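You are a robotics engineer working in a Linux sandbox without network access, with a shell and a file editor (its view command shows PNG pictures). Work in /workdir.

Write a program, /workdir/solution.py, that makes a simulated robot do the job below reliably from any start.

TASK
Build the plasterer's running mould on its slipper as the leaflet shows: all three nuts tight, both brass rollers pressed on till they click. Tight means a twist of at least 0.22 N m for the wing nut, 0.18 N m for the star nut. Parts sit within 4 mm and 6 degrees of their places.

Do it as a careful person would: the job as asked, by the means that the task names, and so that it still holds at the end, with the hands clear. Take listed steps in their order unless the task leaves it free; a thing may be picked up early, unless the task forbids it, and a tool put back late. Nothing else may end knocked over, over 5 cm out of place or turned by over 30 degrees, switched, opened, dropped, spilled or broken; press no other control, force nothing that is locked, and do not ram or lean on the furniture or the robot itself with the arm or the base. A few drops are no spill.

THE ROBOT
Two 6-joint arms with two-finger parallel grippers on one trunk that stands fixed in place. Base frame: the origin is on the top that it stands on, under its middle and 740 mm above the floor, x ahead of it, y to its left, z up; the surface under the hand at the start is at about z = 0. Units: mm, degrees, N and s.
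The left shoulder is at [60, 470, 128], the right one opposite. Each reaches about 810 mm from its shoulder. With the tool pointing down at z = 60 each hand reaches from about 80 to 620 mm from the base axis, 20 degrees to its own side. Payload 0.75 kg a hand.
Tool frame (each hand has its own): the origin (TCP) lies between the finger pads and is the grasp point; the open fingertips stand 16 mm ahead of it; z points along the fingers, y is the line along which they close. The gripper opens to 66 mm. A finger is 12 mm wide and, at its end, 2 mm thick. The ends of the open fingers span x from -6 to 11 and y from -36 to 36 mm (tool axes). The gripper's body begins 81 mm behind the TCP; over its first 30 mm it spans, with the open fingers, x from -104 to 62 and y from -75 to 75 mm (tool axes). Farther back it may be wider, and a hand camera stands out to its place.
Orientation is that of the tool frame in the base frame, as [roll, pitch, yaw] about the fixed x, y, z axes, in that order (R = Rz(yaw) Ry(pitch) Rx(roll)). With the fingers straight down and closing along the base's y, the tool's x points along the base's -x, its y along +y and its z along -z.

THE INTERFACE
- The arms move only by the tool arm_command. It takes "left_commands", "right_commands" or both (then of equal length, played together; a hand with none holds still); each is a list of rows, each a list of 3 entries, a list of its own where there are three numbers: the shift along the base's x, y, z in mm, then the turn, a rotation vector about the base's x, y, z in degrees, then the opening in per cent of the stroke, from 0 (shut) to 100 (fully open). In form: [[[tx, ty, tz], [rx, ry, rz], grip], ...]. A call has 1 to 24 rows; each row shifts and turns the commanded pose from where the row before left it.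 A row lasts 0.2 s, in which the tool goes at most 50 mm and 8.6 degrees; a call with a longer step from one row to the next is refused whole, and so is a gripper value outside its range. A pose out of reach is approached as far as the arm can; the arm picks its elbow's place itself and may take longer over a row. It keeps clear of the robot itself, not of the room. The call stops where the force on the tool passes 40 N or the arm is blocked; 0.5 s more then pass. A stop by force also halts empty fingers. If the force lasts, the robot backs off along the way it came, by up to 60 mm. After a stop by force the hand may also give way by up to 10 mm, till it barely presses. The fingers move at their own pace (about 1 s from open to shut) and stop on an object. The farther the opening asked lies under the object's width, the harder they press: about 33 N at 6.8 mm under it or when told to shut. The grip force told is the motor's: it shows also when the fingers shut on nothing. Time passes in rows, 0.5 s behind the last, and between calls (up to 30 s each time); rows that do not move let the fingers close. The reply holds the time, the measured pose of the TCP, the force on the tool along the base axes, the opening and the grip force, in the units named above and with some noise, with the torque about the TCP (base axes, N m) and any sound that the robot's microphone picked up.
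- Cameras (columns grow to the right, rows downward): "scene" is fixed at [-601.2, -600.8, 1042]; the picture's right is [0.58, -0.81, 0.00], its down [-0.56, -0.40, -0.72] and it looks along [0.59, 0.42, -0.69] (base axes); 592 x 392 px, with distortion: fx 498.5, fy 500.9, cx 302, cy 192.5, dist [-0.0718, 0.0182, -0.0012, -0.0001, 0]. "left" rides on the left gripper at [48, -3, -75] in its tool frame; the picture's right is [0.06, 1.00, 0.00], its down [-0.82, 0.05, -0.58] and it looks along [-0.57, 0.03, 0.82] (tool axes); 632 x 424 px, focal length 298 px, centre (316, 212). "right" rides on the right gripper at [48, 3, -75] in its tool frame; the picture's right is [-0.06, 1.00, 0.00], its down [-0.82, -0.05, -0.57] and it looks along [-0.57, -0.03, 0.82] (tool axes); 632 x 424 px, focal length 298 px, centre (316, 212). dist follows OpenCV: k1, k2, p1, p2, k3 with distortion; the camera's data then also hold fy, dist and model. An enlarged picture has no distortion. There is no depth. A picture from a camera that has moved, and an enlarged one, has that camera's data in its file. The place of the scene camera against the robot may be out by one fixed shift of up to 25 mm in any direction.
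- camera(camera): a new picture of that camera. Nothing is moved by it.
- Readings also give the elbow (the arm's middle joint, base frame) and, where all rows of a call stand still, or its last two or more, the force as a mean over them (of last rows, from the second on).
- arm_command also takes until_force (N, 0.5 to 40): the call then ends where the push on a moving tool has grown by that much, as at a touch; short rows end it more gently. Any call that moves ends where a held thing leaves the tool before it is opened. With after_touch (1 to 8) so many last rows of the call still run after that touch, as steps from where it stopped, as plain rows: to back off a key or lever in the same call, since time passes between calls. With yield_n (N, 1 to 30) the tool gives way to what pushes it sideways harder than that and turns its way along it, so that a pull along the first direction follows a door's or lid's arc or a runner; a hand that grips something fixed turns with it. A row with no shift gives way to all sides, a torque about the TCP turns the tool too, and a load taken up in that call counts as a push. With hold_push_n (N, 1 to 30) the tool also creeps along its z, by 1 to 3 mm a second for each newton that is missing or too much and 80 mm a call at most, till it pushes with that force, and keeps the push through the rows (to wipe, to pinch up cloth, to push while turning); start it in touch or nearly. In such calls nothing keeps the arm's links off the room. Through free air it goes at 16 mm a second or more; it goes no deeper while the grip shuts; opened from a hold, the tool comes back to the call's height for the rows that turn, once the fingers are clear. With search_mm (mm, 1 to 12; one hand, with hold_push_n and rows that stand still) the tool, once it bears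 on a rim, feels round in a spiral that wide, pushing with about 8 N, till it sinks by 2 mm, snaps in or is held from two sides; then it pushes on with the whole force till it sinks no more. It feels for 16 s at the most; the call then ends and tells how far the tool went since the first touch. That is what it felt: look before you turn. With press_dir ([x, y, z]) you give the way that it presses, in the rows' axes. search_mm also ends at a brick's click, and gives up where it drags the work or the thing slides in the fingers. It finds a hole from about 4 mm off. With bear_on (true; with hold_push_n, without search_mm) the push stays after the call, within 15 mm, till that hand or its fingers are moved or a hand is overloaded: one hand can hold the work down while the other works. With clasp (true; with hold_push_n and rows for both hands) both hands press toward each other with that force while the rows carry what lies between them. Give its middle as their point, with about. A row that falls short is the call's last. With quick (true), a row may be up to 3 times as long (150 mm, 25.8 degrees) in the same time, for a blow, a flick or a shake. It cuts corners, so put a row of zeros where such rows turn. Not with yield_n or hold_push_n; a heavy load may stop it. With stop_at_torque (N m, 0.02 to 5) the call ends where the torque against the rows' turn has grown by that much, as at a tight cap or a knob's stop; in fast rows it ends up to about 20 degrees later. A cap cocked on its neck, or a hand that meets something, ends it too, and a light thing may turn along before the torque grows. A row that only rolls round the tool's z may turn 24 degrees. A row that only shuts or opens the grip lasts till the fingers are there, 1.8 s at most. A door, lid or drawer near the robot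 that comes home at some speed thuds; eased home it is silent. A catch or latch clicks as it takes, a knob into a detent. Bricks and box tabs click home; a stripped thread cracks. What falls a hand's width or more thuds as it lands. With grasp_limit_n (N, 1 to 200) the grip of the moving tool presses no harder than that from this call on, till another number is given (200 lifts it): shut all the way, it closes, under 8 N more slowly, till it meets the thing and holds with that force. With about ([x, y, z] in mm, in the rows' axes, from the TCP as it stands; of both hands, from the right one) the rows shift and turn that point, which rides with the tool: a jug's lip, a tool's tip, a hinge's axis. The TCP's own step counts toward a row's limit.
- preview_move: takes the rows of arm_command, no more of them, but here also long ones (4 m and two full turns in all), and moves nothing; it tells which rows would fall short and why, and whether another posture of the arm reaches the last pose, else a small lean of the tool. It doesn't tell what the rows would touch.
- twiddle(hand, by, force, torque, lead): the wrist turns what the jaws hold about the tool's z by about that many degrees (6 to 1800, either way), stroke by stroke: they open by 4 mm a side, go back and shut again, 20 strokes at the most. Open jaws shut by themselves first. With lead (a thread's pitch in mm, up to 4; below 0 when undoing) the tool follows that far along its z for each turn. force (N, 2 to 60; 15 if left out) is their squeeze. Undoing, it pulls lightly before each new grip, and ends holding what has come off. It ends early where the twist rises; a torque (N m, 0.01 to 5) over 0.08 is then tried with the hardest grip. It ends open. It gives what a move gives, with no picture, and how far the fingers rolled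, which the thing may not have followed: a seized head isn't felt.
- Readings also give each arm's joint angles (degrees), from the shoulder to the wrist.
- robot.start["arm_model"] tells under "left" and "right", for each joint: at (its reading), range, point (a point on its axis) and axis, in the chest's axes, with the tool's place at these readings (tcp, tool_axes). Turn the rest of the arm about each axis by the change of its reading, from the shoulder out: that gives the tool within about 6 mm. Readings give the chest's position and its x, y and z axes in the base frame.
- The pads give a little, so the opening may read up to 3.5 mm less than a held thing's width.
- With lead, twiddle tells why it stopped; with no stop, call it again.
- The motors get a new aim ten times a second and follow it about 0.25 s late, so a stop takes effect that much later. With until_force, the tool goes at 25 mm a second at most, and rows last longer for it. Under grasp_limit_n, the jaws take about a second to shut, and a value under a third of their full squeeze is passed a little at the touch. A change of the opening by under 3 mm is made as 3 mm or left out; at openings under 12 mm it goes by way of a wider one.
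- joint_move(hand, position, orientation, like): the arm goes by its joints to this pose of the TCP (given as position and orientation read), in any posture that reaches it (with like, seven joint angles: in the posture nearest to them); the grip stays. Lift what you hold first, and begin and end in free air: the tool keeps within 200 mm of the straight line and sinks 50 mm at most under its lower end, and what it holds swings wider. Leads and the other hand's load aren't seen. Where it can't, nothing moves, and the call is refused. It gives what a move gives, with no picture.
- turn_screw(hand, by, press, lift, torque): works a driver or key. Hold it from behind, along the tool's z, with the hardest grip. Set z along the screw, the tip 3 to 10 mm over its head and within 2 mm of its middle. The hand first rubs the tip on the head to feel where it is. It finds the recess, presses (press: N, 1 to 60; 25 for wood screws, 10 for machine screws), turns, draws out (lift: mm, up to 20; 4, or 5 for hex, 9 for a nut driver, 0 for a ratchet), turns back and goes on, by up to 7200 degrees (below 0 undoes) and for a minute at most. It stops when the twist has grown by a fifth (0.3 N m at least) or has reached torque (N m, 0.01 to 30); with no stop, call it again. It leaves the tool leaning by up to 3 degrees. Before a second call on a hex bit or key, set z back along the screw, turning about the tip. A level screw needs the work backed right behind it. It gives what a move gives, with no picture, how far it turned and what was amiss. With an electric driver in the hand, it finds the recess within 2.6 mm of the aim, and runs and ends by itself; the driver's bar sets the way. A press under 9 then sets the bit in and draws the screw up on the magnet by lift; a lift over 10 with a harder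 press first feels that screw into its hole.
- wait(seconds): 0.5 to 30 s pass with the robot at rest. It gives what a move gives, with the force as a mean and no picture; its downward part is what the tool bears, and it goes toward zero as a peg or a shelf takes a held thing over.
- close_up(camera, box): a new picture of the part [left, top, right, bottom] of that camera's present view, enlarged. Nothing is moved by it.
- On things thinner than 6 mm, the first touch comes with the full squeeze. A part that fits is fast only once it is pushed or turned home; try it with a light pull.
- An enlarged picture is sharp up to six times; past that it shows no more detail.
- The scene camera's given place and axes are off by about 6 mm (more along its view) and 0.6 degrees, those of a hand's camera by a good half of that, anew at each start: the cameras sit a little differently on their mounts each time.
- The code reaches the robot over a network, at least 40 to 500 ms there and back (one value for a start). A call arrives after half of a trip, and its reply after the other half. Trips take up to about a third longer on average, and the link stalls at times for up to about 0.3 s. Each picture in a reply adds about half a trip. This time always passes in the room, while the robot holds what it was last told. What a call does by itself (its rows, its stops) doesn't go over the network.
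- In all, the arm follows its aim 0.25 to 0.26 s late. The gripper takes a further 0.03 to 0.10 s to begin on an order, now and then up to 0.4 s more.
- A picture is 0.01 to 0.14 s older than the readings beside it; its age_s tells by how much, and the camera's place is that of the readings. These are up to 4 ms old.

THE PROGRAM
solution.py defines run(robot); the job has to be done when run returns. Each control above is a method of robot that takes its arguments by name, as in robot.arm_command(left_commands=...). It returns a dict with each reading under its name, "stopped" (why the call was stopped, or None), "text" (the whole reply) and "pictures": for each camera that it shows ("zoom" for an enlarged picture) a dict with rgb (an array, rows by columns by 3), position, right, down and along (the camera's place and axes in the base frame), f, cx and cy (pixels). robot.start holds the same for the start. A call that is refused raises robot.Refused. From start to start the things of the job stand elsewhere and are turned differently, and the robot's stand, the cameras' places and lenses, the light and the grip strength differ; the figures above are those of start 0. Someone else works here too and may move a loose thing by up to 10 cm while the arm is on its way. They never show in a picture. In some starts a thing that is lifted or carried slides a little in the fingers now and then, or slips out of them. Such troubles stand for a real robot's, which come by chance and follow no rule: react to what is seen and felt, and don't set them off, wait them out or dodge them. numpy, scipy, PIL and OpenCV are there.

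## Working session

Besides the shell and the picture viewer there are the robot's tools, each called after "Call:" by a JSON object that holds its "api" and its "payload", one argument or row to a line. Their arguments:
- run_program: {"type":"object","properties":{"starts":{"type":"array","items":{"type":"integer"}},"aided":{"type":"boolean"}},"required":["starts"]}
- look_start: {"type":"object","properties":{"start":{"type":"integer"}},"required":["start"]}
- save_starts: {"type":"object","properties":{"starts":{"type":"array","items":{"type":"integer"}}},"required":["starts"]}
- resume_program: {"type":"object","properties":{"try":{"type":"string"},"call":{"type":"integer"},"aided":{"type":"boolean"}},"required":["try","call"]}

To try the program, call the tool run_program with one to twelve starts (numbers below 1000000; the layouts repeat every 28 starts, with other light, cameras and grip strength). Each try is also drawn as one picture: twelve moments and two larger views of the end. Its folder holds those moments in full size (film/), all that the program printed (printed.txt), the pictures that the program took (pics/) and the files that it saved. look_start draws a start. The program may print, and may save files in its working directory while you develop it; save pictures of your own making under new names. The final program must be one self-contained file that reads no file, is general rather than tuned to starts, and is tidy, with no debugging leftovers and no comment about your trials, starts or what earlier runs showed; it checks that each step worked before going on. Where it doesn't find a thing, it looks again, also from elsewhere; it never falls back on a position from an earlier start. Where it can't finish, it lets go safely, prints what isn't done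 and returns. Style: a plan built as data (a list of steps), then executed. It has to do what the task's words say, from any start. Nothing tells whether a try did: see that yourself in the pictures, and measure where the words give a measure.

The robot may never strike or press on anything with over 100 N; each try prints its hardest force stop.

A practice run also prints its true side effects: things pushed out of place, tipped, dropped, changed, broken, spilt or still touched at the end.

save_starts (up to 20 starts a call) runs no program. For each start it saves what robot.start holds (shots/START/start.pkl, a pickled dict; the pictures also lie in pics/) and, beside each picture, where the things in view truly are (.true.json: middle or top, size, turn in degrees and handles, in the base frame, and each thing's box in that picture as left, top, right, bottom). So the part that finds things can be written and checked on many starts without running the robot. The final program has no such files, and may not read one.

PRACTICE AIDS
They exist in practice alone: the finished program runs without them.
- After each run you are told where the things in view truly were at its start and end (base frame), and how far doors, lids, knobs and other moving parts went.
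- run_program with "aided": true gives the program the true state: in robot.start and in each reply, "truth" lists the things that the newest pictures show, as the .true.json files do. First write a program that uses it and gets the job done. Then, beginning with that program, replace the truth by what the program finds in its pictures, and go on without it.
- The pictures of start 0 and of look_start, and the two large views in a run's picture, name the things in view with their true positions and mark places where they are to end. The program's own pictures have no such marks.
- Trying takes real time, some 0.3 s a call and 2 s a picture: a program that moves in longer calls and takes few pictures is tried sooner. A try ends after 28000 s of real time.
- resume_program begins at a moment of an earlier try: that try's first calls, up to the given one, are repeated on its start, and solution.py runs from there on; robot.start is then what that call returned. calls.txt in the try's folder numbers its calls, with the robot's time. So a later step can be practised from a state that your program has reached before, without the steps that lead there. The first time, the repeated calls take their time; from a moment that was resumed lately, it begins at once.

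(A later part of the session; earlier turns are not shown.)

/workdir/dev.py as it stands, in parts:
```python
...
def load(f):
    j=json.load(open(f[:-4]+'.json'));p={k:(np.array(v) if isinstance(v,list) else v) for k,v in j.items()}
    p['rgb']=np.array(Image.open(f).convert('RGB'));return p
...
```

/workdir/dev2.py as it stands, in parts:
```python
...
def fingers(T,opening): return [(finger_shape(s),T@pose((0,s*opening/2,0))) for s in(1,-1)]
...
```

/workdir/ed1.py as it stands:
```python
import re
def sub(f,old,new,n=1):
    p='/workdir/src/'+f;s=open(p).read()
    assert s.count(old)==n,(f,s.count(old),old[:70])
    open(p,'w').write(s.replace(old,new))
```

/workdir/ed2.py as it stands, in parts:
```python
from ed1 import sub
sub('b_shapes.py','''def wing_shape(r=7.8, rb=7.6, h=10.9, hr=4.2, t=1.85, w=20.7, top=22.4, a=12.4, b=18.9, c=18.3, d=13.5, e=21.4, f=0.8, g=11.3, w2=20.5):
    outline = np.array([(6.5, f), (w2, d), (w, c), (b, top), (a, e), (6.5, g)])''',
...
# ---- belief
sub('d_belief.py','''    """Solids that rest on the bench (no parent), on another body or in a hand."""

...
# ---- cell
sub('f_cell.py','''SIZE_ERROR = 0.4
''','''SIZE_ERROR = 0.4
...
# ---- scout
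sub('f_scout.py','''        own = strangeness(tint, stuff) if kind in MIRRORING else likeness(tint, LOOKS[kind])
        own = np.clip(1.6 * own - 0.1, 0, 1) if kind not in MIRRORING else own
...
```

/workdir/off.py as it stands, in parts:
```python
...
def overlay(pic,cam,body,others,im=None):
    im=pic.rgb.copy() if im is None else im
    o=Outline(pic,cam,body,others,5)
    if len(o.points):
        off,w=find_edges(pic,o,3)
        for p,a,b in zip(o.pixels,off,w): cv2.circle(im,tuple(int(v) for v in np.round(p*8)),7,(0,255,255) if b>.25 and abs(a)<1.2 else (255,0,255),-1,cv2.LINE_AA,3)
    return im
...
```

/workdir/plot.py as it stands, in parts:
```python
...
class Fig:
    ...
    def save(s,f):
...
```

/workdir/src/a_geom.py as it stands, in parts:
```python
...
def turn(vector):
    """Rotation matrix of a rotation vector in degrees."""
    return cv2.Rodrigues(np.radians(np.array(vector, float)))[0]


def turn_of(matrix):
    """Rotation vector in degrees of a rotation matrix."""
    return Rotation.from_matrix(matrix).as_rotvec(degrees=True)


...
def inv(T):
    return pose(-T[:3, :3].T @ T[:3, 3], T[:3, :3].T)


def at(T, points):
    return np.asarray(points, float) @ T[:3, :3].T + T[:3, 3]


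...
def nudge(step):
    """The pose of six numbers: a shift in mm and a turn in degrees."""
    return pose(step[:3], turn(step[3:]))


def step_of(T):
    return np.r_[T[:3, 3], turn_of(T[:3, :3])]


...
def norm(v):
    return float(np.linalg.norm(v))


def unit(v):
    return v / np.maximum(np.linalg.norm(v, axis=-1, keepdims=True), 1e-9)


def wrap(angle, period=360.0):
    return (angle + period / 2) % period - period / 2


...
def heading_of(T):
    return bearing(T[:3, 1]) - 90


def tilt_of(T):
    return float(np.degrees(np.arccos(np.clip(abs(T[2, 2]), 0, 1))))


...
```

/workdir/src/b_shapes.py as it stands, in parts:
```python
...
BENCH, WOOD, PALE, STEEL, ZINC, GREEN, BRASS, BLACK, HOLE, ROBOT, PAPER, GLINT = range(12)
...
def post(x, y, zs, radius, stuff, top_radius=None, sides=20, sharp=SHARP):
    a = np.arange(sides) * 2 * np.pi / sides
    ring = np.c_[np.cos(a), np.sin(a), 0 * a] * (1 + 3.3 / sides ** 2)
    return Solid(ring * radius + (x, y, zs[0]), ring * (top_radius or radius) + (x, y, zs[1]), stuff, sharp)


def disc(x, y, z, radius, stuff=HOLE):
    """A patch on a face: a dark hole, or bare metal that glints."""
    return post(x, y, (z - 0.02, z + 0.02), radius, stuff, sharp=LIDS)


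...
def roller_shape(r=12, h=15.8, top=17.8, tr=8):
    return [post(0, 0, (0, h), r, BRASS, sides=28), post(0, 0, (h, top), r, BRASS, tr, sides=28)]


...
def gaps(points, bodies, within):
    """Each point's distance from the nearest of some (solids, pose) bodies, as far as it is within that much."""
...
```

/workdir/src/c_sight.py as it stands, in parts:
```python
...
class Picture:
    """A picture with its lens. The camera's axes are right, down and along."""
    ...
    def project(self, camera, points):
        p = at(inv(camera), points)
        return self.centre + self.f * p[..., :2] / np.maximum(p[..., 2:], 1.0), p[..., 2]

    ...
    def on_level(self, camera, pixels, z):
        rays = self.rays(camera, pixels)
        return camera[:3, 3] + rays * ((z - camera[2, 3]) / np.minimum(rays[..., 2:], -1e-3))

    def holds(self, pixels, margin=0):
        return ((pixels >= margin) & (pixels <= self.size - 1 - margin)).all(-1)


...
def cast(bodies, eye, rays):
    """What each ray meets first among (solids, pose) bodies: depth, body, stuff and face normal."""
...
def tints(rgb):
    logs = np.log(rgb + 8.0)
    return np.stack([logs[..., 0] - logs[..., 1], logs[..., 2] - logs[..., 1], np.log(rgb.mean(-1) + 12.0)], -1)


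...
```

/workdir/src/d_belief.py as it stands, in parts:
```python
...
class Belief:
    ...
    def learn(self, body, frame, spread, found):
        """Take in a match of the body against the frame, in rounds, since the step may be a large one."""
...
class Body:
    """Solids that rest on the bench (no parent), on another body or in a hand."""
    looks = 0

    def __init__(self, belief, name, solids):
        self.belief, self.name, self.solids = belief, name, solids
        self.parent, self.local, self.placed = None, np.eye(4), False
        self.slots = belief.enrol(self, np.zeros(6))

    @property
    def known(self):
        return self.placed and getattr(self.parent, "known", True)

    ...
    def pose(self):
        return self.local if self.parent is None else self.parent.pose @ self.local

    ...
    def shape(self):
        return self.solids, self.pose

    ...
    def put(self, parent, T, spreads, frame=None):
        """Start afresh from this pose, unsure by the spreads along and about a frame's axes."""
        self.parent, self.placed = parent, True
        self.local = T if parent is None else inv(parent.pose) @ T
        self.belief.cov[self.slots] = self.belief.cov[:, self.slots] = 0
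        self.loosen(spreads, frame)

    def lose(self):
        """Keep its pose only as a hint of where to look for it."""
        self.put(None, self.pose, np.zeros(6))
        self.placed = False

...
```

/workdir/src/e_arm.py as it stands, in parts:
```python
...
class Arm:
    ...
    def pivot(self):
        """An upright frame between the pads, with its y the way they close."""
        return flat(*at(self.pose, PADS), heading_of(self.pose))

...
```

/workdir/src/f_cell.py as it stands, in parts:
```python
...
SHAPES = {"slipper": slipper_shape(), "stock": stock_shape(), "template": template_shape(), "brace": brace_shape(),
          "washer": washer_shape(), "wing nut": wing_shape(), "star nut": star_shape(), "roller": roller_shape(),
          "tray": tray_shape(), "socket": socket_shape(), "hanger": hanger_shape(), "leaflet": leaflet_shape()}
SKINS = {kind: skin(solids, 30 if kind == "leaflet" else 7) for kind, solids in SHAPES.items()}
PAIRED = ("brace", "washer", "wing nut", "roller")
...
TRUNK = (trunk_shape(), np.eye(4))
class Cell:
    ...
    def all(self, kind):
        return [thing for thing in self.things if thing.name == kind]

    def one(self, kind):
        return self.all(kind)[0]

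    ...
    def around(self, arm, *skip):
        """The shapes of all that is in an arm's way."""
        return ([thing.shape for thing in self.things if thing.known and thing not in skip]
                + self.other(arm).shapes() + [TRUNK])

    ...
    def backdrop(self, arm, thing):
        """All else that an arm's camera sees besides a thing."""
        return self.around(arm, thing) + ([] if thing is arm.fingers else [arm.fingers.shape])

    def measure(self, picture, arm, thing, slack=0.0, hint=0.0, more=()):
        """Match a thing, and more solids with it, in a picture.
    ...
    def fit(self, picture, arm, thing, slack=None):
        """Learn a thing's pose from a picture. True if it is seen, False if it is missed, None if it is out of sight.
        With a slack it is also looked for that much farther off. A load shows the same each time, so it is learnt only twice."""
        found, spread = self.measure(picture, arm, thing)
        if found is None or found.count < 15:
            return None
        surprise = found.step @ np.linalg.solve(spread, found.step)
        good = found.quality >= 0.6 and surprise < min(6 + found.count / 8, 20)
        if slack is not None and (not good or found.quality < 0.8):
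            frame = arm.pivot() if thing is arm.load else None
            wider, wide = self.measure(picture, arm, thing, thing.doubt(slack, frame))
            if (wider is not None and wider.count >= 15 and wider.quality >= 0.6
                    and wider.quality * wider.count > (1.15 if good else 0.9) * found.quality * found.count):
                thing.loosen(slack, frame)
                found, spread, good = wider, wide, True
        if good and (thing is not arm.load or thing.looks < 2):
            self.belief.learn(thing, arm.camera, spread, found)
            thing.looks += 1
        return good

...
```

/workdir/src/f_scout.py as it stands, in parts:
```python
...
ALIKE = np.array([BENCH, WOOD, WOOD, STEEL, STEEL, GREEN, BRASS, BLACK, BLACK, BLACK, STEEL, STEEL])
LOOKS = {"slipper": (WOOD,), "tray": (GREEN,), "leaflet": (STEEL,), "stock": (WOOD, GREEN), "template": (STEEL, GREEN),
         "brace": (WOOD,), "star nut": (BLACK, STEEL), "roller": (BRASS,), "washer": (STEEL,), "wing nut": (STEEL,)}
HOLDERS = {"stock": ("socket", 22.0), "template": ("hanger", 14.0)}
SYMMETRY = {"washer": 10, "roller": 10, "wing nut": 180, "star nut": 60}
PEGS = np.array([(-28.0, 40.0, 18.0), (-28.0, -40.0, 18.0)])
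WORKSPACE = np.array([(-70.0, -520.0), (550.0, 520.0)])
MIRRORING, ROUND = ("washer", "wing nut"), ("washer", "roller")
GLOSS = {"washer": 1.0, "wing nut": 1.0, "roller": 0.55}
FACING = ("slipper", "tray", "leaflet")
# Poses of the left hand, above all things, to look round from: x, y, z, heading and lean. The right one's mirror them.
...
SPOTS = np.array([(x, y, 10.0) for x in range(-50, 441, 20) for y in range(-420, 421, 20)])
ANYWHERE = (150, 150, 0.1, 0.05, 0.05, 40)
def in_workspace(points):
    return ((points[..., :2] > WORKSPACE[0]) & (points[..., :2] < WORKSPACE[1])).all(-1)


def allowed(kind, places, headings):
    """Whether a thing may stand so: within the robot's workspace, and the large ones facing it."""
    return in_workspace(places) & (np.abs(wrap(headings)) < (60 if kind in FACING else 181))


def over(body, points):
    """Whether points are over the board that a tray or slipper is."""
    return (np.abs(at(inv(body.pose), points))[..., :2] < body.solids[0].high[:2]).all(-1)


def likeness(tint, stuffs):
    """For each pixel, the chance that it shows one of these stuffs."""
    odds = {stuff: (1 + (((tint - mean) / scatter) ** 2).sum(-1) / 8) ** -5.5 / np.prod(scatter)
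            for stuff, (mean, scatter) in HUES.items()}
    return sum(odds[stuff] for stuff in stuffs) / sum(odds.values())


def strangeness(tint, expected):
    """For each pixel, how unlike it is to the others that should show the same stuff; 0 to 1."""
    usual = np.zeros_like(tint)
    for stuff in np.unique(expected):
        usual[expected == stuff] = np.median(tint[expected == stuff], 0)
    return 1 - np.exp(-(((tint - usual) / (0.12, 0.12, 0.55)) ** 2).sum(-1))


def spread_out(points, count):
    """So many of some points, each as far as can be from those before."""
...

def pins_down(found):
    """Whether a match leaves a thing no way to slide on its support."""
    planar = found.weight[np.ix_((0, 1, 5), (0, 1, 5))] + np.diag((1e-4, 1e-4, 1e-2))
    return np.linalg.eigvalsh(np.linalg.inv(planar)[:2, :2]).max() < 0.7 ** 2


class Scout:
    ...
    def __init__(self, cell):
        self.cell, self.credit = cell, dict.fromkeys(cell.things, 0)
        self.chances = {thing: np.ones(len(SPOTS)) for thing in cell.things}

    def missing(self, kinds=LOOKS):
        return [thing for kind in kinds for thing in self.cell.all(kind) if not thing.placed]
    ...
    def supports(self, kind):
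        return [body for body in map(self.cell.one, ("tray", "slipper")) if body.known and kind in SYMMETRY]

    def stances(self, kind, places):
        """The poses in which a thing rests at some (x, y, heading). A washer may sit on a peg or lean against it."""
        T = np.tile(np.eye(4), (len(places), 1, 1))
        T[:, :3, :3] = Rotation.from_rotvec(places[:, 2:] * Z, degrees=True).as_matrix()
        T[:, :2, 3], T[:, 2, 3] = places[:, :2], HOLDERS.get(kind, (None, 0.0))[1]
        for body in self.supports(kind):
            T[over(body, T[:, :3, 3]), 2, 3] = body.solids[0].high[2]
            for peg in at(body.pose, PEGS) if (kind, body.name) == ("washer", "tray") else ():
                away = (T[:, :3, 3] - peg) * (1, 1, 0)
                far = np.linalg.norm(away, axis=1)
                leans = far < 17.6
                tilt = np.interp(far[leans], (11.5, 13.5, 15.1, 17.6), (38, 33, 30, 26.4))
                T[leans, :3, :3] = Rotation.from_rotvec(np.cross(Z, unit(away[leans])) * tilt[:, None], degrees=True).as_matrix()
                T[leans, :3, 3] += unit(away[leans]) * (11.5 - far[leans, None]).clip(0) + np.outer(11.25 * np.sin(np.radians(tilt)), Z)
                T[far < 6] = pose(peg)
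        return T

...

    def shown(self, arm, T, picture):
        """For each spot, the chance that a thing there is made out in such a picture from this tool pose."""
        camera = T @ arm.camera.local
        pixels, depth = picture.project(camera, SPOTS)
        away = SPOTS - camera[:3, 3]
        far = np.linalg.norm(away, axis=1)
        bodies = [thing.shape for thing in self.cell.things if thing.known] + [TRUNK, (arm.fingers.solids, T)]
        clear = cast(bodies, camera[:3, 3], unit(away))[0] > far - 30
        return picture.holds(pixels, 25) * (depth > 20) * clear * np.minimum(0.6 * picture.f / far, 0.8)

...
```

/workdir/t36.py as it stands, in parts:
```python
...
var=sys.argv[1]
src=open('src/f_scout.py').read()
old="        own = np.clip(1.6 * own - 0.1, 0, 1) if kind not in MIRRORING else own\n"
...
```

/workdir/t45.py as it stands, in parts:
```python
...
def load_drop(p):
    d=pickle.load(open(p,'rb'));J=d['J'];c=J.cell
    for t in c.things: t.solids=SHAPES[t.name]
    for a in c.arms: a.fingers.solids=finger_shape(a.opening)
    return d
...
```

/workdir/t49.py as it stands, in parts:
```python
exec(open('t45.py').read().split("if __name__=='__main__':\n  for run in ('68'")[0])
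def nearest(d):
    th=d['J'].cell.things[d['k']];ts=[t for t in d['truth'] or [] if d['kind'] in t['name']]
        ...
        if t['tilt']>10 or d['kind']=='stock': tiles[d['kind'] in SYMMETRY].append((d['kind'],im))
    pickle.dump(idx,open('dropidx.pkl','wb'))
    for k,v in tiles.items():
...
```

View /workdir/m1.png

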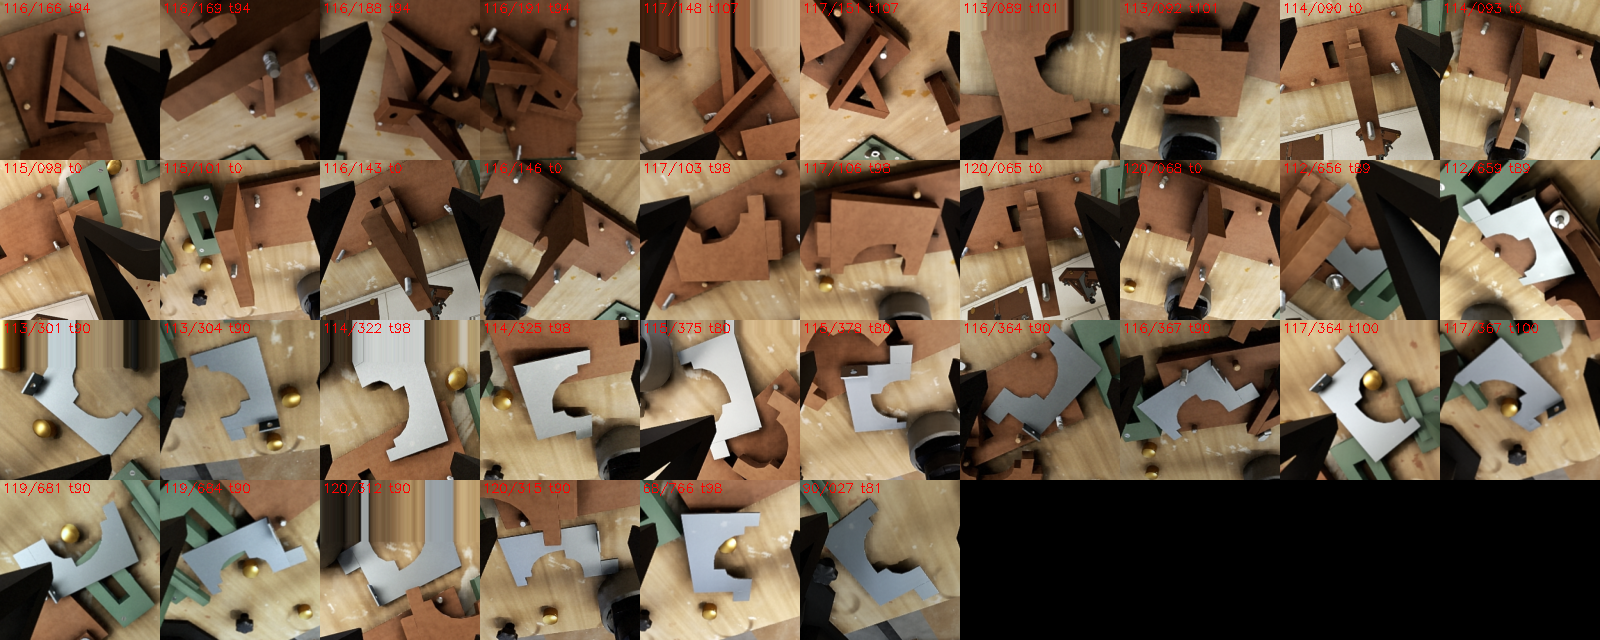

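View /workdir/m2.png

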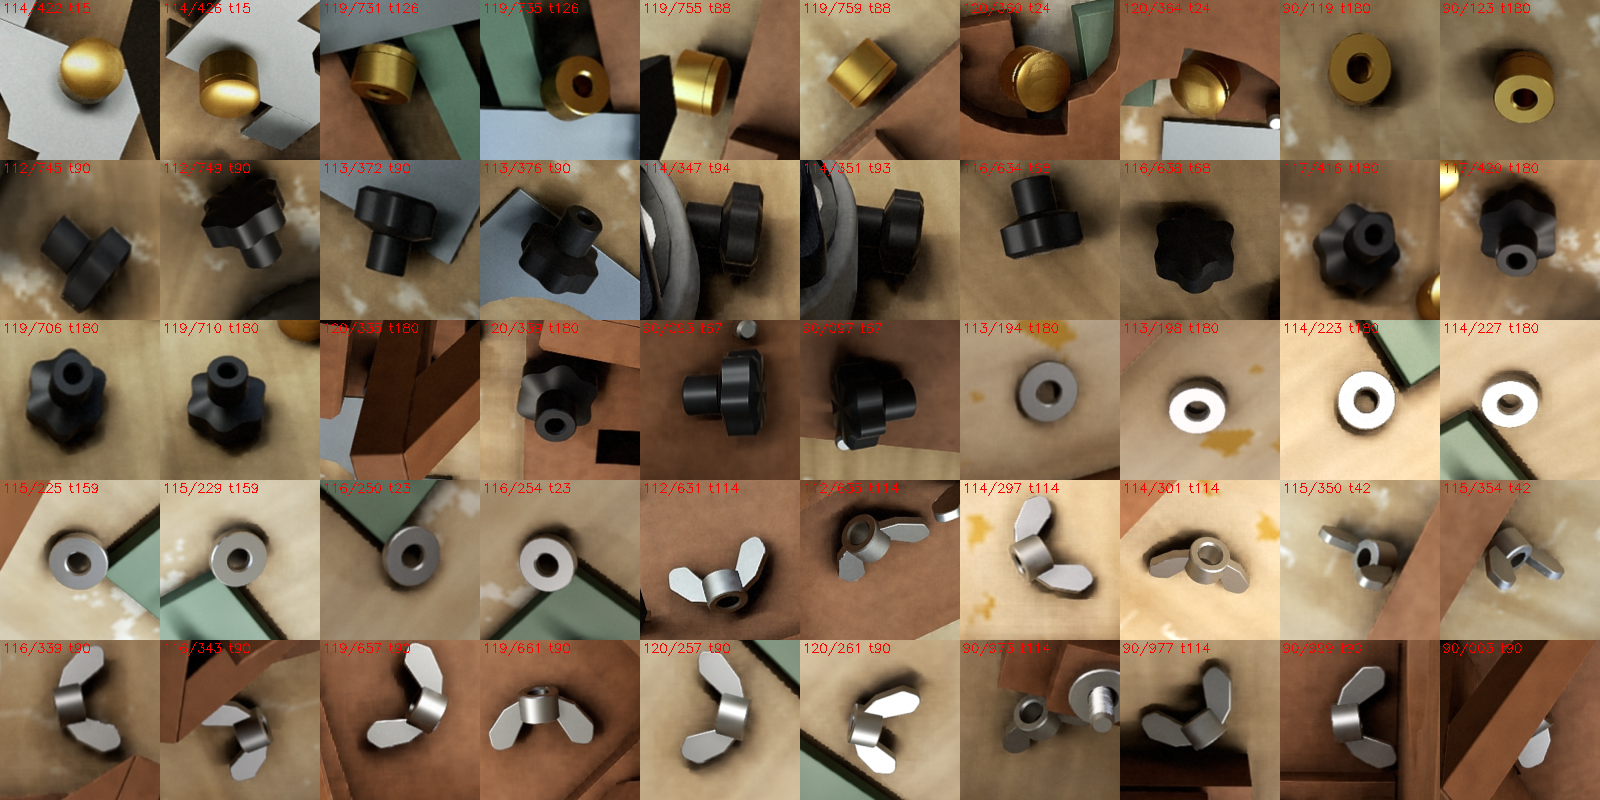

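```bash
cd /workdir && cp -r src old/src_036 && cat > ed6.py <<'EOF'
from ed1 import sub
sub('a_geom.py','np.clip(abs(T[2, 2]), 0, 1)','np.clip(T[2, 2], -1, 1)')
sub('b_shapes.py','post(0, 0, (h, top), r, BRASS, tr, sides=28)]','post(0, 0, (h, top), r, BRASS, tr, sides=28), disc(0, 0, 0, 4.3)]')
sub('d_belief.py','''    looks = 0

''','''
''')
sub('d_belief.py','''        self.parent, self.local, self.placed = None, np.eye(4), False
''','''        self.parent, self.local, self.placed = None, np.eye(4), False
        self.looks, self.upset = 0, False
''')
sub('f_cell.py','''frame = arm.pivot() if thing is arm.load else None''','''frame = arm.pivot() if thing is arm.load else pose(thing.pose[:3, 3])''')
sub('f_scout.py','''FACING = (''','''# The turns from upright with which things come to rest after a fall.
LIES = {kind: np.array([turn(spin) for spin in [0 * Z] + {
    "stock": [90 * X, -90 * X], "template": [90 * X, -81 * X], "brace": [94 * Y, -94 * Y, -90 * X], "wing nut": [90 * Y, 114 * Y, 42 * X],
    "star nut": [90 * X, 67 * X, 180 * X], "roller": [90 * X, 180 * X]}.get(kind, [])]) for kind in LOOKS}
FACING = (''')
sub('f_scout.py','''def pins_down(found):
    """Whether a match leaves a thing no way to slide on its support."""
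    planar = found.weight[np.ix_((0, 1, 5), (0, 1, 5))] + np.diag((1e-4, 1e-4, 1e-2))
''','''def pins_down(T, found):
    """Whether a match leaves a thing in a pose no way to slide on its support."""
    ways = block_diag(T[:2, :3], T[2, :3])
    planar = ways @ found.weight @ ways.T + np.diag((1e-4, 1e-4, 1e-2))
''')
sub('f_scout.py','''        self.chances = {thing: np.ones(len(SPOTS)) for thing in cell.things}
''','''        self.chances = {thing: np.ones(len(SPOTS)) for thing in cell.things}
        self.relief = None
''')
s=open('src/f_scout.py').read()
a,b=s.index('    def stances('),s.index('    def shown(')
new='''    def map_relief(self):
        """Note how high the known things stand over each cell of the workspace."""
        cells = np.stack(np.meshgrid(*(np.arange(*ends, CELL) + CELL / 2 for ends in WORKSPACE.T), [0.0], indexing="ij"), -1)
        eye = np.r_[WORKSPACE.mean(0), 1e5]
        bodies = [thing.shape for thing in self.cell.things if thing.known and not isinstance(thing.parent, Arm)]
        heights = (1 - cast(bodies, eye, cells.reshape(-1, 3) - eye)[0].clip(0, 1)) * eye[2]
        self.relief = cv2.erode(heights.reshape(cells.shape[:2]), np.ones((3, 3)))

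    def stances(self, thing, places):
        """The poses in which a thing rests at some (x, y, heading, lie). A washer may sit on a peg or lean against it."""
        kind, T = thing.name, np.tile(np.eye(4), (len(places), 1, 1))
        T[:, :3, :3] = Rotation.from_rotvec(places[:, 2:3] * Z, degrees=True).as_matrix() @ LIES[kind][places[:, 3].astype(int)]
        T[:, :2, 3], T[:, 2, 3] = places[:, :2], HOLDERS.get(kind, (None, 0.0))[1]
        if thing.upset:
            points = CORNERS[kind] @ T[:, :3, :3].transpose(0, 2, 1) + T[:, None, :3, 3]
            cells = ((points[..., :2] - WORKSPACE[0]) // CELL).astype(int).clip(0, np.subtract(self.relief.shape, 1))
            T[:, 2, 3] += (self.relief[cells[..., 0], cells[..., 1]] - points[..., 2]).max(1)
        for body in self.supports(kind):
            T[over(body, T[:, :3, 3]) & (not thing.upset or kind == "washer"), 2, 3] = body.solids[0].high[2]
            for peg in at(body.pose, PEGS) if (kind, body.name) == ("washer", "tray") else ():
                away = (T[:, :3, 3] - peg) * (1, 1, 0)
                far = np.linalg.norm(away, axis=1)
                leans = far < 17.6
                tilt = np.interp(far[leans], (11.5, 13.5, 15.1, 17.6), (38, 33, 30, 26.4))
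                T[leans, :3, :3] = Rotation.from_rotvec(np.cross(Z, unit(away[leans])) * tilt[:, None], degrees=True).as_matrix()
                T[leans, :3, 3] += unit(away[leans]) * (11.5 - far[leans, None]).clip(0) + np.outer(11.25 * np.sin(np.radians(tilt)), Z)
                T[far < 6] = pose(peg)
        return T

    def propose(self, picture, arm, thing, stride=3):
        """Places where a thing would best account for colours that nothing known accounts for: (score, place, pose)."""
        cell, camera, rng, kind = self.cell, arm.camera.pose, self.cell.rng, thing.name
        grid = np.stack(np.meshgrid(*(np.arange(1, n, stride) for n in picture.size)), -1)
        rays = picture.rays(camera, grid.reshape(-1, 2))
        depth, _, stuff, _ = cast(cell.around(arm) + [arm.fingers.shape], camera[:3, 3], rays)
        robot = cv2.dilate(np.uint8(stuff == ROBOT).reshape(grid.shape[:2]), np.ones((5, 5))).ravel() > 0
        looks = LOOKS[kind][:1] if thing.upset and kind in HOLDERS else LOOKS[kind]
        tint, explained = tints(picture.smooth[1::stride, 1::stride]).reshape(-1, 3), np.isin(ALIKE[stuff], looks) | robot
        own = 0 if kind in MIRRORING else np.clip(1.6 * likeness(tint, looks) - 0.1, 0, 1)
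        own = np.minimum(own + GLOSS.get(kind, 0) * strangeness(tint, stuff), 1)
        ground = picture.on_level(camera, grid.reshape(-1, 2), 0)
        explained |= (stuff == BENCH) & ~in_workspace(ground)
        value, own = (2 * own - 1) * ~explained, own * np.where(explained, 0.3, 1.0)
        holder, foot = (None, 0.0) if thing.upset else HOLDERS.get(kind, (None, 0.0))
        points = SKINS[kind] if holder is None else np.vstack([SKINS[kind], SKINS[holder]])
        points, size = spread_out(points, 60), np.ptp(points, axis=0).max()
        points += unit(points.mean(0) - points) * min(size / 25, 5)
        circle = np.array([turn(Z * a)[:2, 0] for a in range(0, 360, 20)])

        def rate(places):
            T = self.stances(thing, places)
            pixels, far = picture.project(camera, points @ T[:, :3, :3].transpose(0, 2, 1) + T[:, None, :3, 3])
            middle = pixels.mean(1, keepdims=True)
            halo = middle + 1.3 * np.abs(pixels - middle).max((1, 2), keepdims=True) * circle
            within, round_it = ((p.clip(0, picture.size - 3) / stride).astype(int) @ (1, grid.shape[1]) for p in (pixels, halo))
            shown = picture.holds(pixels) * (far < depth[within] + 8) * (far > 20)
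            score = (value[within] * shown).mean(1) - own[round_it].mean(1) * (1.0 if size < 60 else 0.3)
            return score * allowed(kind, places, places[:, 2]) * (shown.mean(1) > (0.25 if kind == "leaflet" else 0.4))

        seeds, best = np.flatnonzero((value > 0.3) & (rays[:, 2] < -0.15)), []
        solid = [body.shape for body in cell.things if body.known] + [TRUNK]
        for lie, axes in enumerate(LIES[kind][:None if thing.upset else 1] if len(seeds) else ()):
            chosen, headings = rng.choice(seeds, 40000), rng.uniform(-180, 180, 40000)
            offsets = Rotation.from_rotvec(np.outer(headings, Z), degrees=True).apply(rng.choice(points @ axes.T, len(chosen)))
            heights = offsets[:, 2] + foot + (8 * (kind in SYMMETRY) + 30 * thing.upset) * rng.random(len(chosen))
            spots = camera[:3, 3] + rays[chosen] * ((heights - camera[2, 3]) / rays[chosen, 2])[:, None] - offsets
            places = np.c_[spots[:, :2], headings, 0 * headings + lie][allowed(kind, spots, headings)][:5000]
            if not len(places):
                continue
            period = 360 if lie % 180 or kind not in SYMMETRY else SYMMETRY[kind]
            period = SYMMETRY[kind] if kind in SYMMETRY and abs(axes[2, 2]) > 0.99 else 360
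            places = places[np.argsort(-rate(places))]
            bins = np.floor(places / (size / 3, size / 3, 360 if period < 360 else 45, 1))
            places = places[np.sort(np.unique(bins, axis=0, return_index=True)[1])[:60]]
            for reach in (1.0, 0.7, 0.5, 0.3, 0.2, 0.1):
                trials = places[:, None] + rng.normal(size=(len(places), 16, 4)) * (size / 8, size / 8, 20, 0) * reach
                trials[:, 0] = places
                scores = rate(trials.reshape(-1, 4)).reshape(-1, 16)
                places = trials[np.arange(len(places)), scores.argmax(1)]
            for score, place, T in sorted(zip(scores.max(1), places, self.stances(thing, places)), key=lambda entry: -entry[0]):
                like = any(other[3] == lie and norm(T[:3, 3] - U[:3, 3]) < size / 4 and abs(wrap(place[2] - other[2], period)) < 35
                           for _, other, U in best)
                if score > 0.05 and not like and (gaps(at(T, points), solid, 1) < -2).mean() < 0.15:
                    best.append((score, place, T))
        return sorted(best, key=lambda entry: -entry[0])

    def suppose(self, thing, T, play):
        """Note a thing as resting somewhere near this pose, in its holder if it has one; it may be propped up by some play."""
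        if thing.name in HOLDERS and not thing.upset:
            holder = self.cell.one(HOLDERS[thing.name][0])
            holder.put(None, T, ANYWHERE)
            thing.put(holder, T, (0.7, 0.7, 0.5, 0.5, 0.5, 0.7))
            return
        spreads = np.array(ANYWHERE)
        if play or tilt_of(T) > 5:
            spreads[2:5] = max(play, 1), max(2 * play, 3), max(2 * play, 3)
        if thing.name in ROUND and abs(T[2, 2]) > 0.7:
            spreads[5] = 0.5
        thing.put(None, T, spreads, pose(at(T, SKINS[thing.name].mean(0)) if play else T[:3, 3]))

    def try_at(self, picture, arm, thing, place, play):
        """Match a thing near a place without noting anything; gives the pose tried last, the match and its spread."""
        size, T = np.ptp(SKINS[thing.name], axis=0).max(), self.stances(thing, place[None])[0]
        for narrow in (1.0, 0.4):
            self.suppose(thing, T, play)
            ray, up = unit(at(inv(T), arm.camera.pose[:3, 3])), T[2, :3]
            hint = block_diag((np.eye(3) - np.outer(ray, ray)) / (2 + size / 25) ** 2, np.outer(up, up) / (15 if size < 60 else 7) ** 2)
            found, spread = self.cell.measure(picture, arm, thing, hint=hint / narrow ** 2, more=thing.parent.solids if thing.parent else ())
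            for body in [thing.parent, thing][thing.parent is None:]:
                body.lose()
            if narrow < 1 or found is None or found.quality < 0.4 or found.count < 30:
                return T, found, spread
            seen = picture.project(arm.camera.pose, at(T, found.step[:3]))[0]
            heading = heading_of(T @ nudge(found.step) @ pose(axes=LIES[thing.name][int(place[3])].T))
            again = np.r_[picture.on_level(arm.camera.pose, seen, T[2, 3])[:2], heading, place[3]]
            T = T @ nudge(found.step) if play else self.stances(thing, again[None])[0]

    def spot(self, picture, arm, thing):
        """Look for a thing in a picture and note it if it is clearly there. Gives the (score, pose) that looked likely."""
        def apart(T):
            return all(norm((T - twin.pose)[:3, 3]) > 16 for twin in self.cell.all(thing.name) if twin.known)

        if thing.upset:
            self.map_relief()
        likely = [entry for entry in self.propose(picture, arm, thing) if apart(entry[2])]
        likely = [entry for entry in likely[:20 if thing.upset else 6] if entry[0] > 0.5 * likely[0][0]]
        tried = []
        for score, place, _ in likely:
            for play in (0, 5)[:1 + thing.upset]:
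                T, found, spread = self.try_at(picture, arm, thing, place, play)
                log('   spot', thing.name, 'score %.2f' % score, 'lie', int(place[3]), play, step_of(T), found and 'q %.2f n %d' % (found.quality, found.count), found and found.step)
                telling = found is not None and found.count >= (35 if thing.name in SYMMETRY else 80) and pins_down(T, found)
                if telling and apart(T @ nudge(found.step)) and allowed(thing.name, T[:2, 3], heading_of(T)):
                    tried.append((found.quality - 2 / found.count - play / 100, len(tried), T, play, found, spread))
        if tried:
            quality, _, T, play, found, spread = max(tried)
            rivals = [other + 0.12 for other, _, U, *_ in tried if thing.name not in PAIRED + tuple(SYMMETRY)
                      and norm(turn_of(U[:3, :3].T @ T[:3, :3])) > 35]
            self.tried = tried
            if quality > max([0.6 if thing.name == "tray" else 0.7] + rivals):
                self.suppose(thing, T, play)
                self.cell.belief.learn(thing, arm.camera, spread, found)
                self.credit[thing] = 0
                log('   FOUND', thing.name, step_of(thing.pose))
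        return [(score, T) for score, _, T in likely]

'''
new=new.replace('''            period = 360 if lie % 180 or kind not in SYMMETRY else SYMMETRY[kind]
''','')
open('src/f_scout.py','w').write(s[:a]+new+s[b:])
sub('f_scout.py','''def pins_down(''','''CELL, CORNERS = 3.0, {kind: spread_out(np.vstack([SKINS[kind]] + [solid.corners for solid in SHAPES[kind]]), 80) for kind in LOOKS}


def pins_down(''')
EOF
python3 ed6.py && cat > t50.py <<'EOF'
exec(open('t49.py').read().split("if __name__=='__main__':\n    tiles")[0])
import time
def log(*a):
    if V: print(*a)
idx=pickle.load(open('dropidx.pkl','rb'));kinds=sys.argv[2:];part,n=map(int,sys.argv[1].split('/'))
idx=[e for e in idx if (not kinds or e[1].split()[0] in kinds or e[0][-8:-4] in kinds) and (e[2] or e[1] not in SYMMETRY)]
os.makedirs('v/d',exist_ok=True)
for p,kind,zoom,t in idx[part::n]:
    d=load_drop(p);J=d['J'];c=J.cell;arm=getattr(c,d['side']);pic=Picture(d['raw']);th=c.things[d['k']]
    for b in c.belief.members: b.upset=False
    th.upset=True;J.scout.tried=[];t0=time.time();J.scout.spot(pic,arm,th)
    tr=sorted(J.scout.tried,key=lambda x:-x[0]);mid=(SKINS[kind].min(0)+SKINS[kind].max(0))/2
    def desc(x):
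        T=x[2]@nudge(x[4].step);return 'q%.2f p%d t%.0f d%.0f'%(x[0],x[3],tilt_of(T),norm(at(T,mid)-t['centre']))
    riv=[x for x in tr if norm((x[2]@nudge(x[4].step))[:3,2]-(tr[0][2]@nudge(tr[0][4].step))[:3,2])>.6][:1] if tr else []
    name=p.split('start')[1].replace('/drop_','_')[:-4]
    print('%-8s %-9s t%3d'%(kind,name,t['tilt']),'FOUND' if th.known else '-----',*map(desc,tr[:1]),'|',*map(desc,riv),'%.0fs'%(time.time()-t0),flush=True)
    im=pic.rgb.copy()
    if tr: im=overlay(pic,arm.camera.pose,(th.solids,tr[0][2]@nudge(tr[0][4].step)),c.backdrop(arm,th))
    px,dep=pic.project(arm.camera.pose,np.array(t['centre'],float));r=int(pic.f/dep*(32 if kind in SYMMETRY else 105))
    im=cv2.resize(cv2.getRectSubPix(im,(2*r,2*r),tuple(map(float,px.clip(0,pic.size-1)))),(200,200),interpolation=cv2.INTER_AREA)
    cv2.putText(im,'%s %s'%(name,'F' if th.known else '-'),(2,12),0,.42,(255,0,0),1);Image.fromarray(im).save('v/d/%s_%s.png'%(kind[:4],name))
EOF
timeout 560 python3 t50.py 0/2 roller star > d1.txt 2>&1 & timeout 560 python3 t50.py 1/2 roller star > d2.txt 2>&1; wait; sort d1.txt d2.txt
```

```text
roller   112_0771  t  0 FOUND q0.90 p0 t0 d6 | q0.65 p0 t180 d7 4s
roller   112_0775  t  0 FOUND q0.89 p0 t0 d5 | q0.78 p0 t179 d6 7s
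roller   112_0798  t  0 FOUND q0.96 p0 t0 d7 | q0.91 p5 t71 d7 10s
roller   112_0802  t  0 FOUND q0.87 p0 t0 d8 | q0.65 p0 t178 d8 5s
roller   114_0373  t  0 FOUND q0.93 p0 t0 d5 | q0.75 p0 t179 d5 9s
roller   114_0377  t  0 FOUND q0.96 p0 t0 d5 | q0.78 p0 t179 d6 19s
roller   114_0422  t 15 FOUND q0.96 p0 t0 d82 | q0.81 p0 t179 d82 10s
roller   114_0426  t 15 FOUND q0.94 p5 t16 d5 | q0.83 p0 t168 d7 7s
roller   115_0486  t  0 FOUND q0.87 p0 t0 d3 | q0.66 p5 t171 d5 4s
roller   115_0490  t  0 FOUND q0.87 p0 t0 d2 | q0.78 p0 t89 d7 6s
roller   116_0660  t  0 FOUND q0.97 p0 t0 d9 | q0.81 p0 t179 d10 4s
roller   116_0664  t  0 FOUND q0.91 p0 t0 d10 | q0.84 p5 t71 d10 13s
roller   116_0685  t  4 FOUND q0.90 p5 t4 d7 | q0.71 p0 t175 d8 6s
roller   116_0689  t  4 FOUND q0.87 p5 t4 d7 | q0.81 p5 t53 d46 9s
roller   117_0443  t  0 FOUND q0.77 p0 t88 d26 | q0.64 p0 t88 d30 10s
roller   117_0447  t  0 FOUND q0.92 p0 t89 d25 | q0.81 p5 t21 d27 13s
roller   119_0731  t126 FOUND q0.90 p0 t90 d7 | q0.84 p0 t98 d42 9s
roller   119_0735  t126 ----- q0.70 p5 t58 d55 | q0.53 p5 t105 d35 11s
roller   119_0755  t 88 FOUND q0.96 p0 t87 d8 | q0.70 p0 t97 d9 7s
roller   119_0759  t 88 FOUND q0.85 p5 t85 d7 | q0.73 p0 t89 d8 5s
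roller   120_0360  t 24 FOUND q0.93 p5 t22 d2 | q0.78 p5 t56 d8 7s
roller   120_0364  t 24 FOUND q0.82 p0 t91 d9 | q0.75 p5 t25 d23 10s
roller   120_0386  t  0 FOUND q0.98 p0 t0 d3 | q0.84 p0 t92 d7 10s
roller   120_0390  t  0 FOUND q0.95 p0 t0 d3 | q0.76 p0 t178 d3 4s
roller   90_1119   t180 FOUND q0.94 p0 t0 d4 | q0.81 p5 t171 d7 5s
roller   90_1123   t180 FOUND q0.93 p0 t0 d6 | q0.89 p0 t177 d6 9s
roller   90_1146   t  0 FOUND q0.91 p0 t0 d2 | q0.64 p0 t179 d4 6s
roller   90_1150   t  0 FOUND q0.89 p0 t0 d3 | q0.76 p0 t180 d5 8s
star nut 112_0745  t 90 ----- q0.59 p5 t99 d6 | q0.42 p5 t93 d161 10s
star nut 112_0749  t 90 ----- q0.43 p5 t93 d13 | q0.30 p5 t72 d15 13s
star nut 113_0372  t 90 ----- q0.47 p0 t88 d62 | q0.16 p0 t177 d69 11s
star nut 113_0376  t 90 FOUND q0.79 p5 t90 d5 | q0.64 p5 t108 d49 15s
star nut 114_0347  t 94 ----- q0.62 p0 t85 d5 | q0.45 p0 t89 d4 12s
star nut 114_0351  t 93 ----- q0.62 p0 t85 d5 | q0.41 p0 t65 d4 11s
star nut 115_0399  t  0 ----- q0.36 p0 t178 d16 | q0.33 p0 t66 d12 10s
star nut 115_0403  t  0 ----- q0.35 p0 t71 d6 | q0.25 p0 t177 d7 10s
star nut 116_0634  t 68 ----- q0.59 p5 t65 d10 | q0.34 p0 t85 d12 12s
star nut 116_0638  t 68 FOUND q0.76 p5 t69 d13 | q0.54 p0 t170 d8 13s
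star nut 117_0416  t180 ----- q0.66 p0 t179 d3 | q0.56 p5 t5 d17 12s
star nut 117_0420  t180 ----- q0.59 p5 t2 d19 | q0.50 p5 t170 d2 12s
star nut 119_0706  t180 FOUND q0.81 p0 t179 d7 | q0.66 p5 t1 d21 11s
star nut 119_0710  t180 ----- q0.70 p0 t180 d8 | q0.53 p5 t3 d22 15s
star nut 120_0335  t180 ----- q0.11 p5 t168 d136 | q0.08 p5 t79 d56 9s
star nut 120_0339  t180 FOUND q0.86 p0 t180 d5 | q0.71 p5 t1 d21 12s
star nut 90_1093   t 67 ----- q0.67 p0 t89 d3 | q0.37 p0 t90 d8 12s
star nut 90_1097   t 67 ----- q0.53 p5 t101 d4 | q0.45 p0 t69 d5 12s
```

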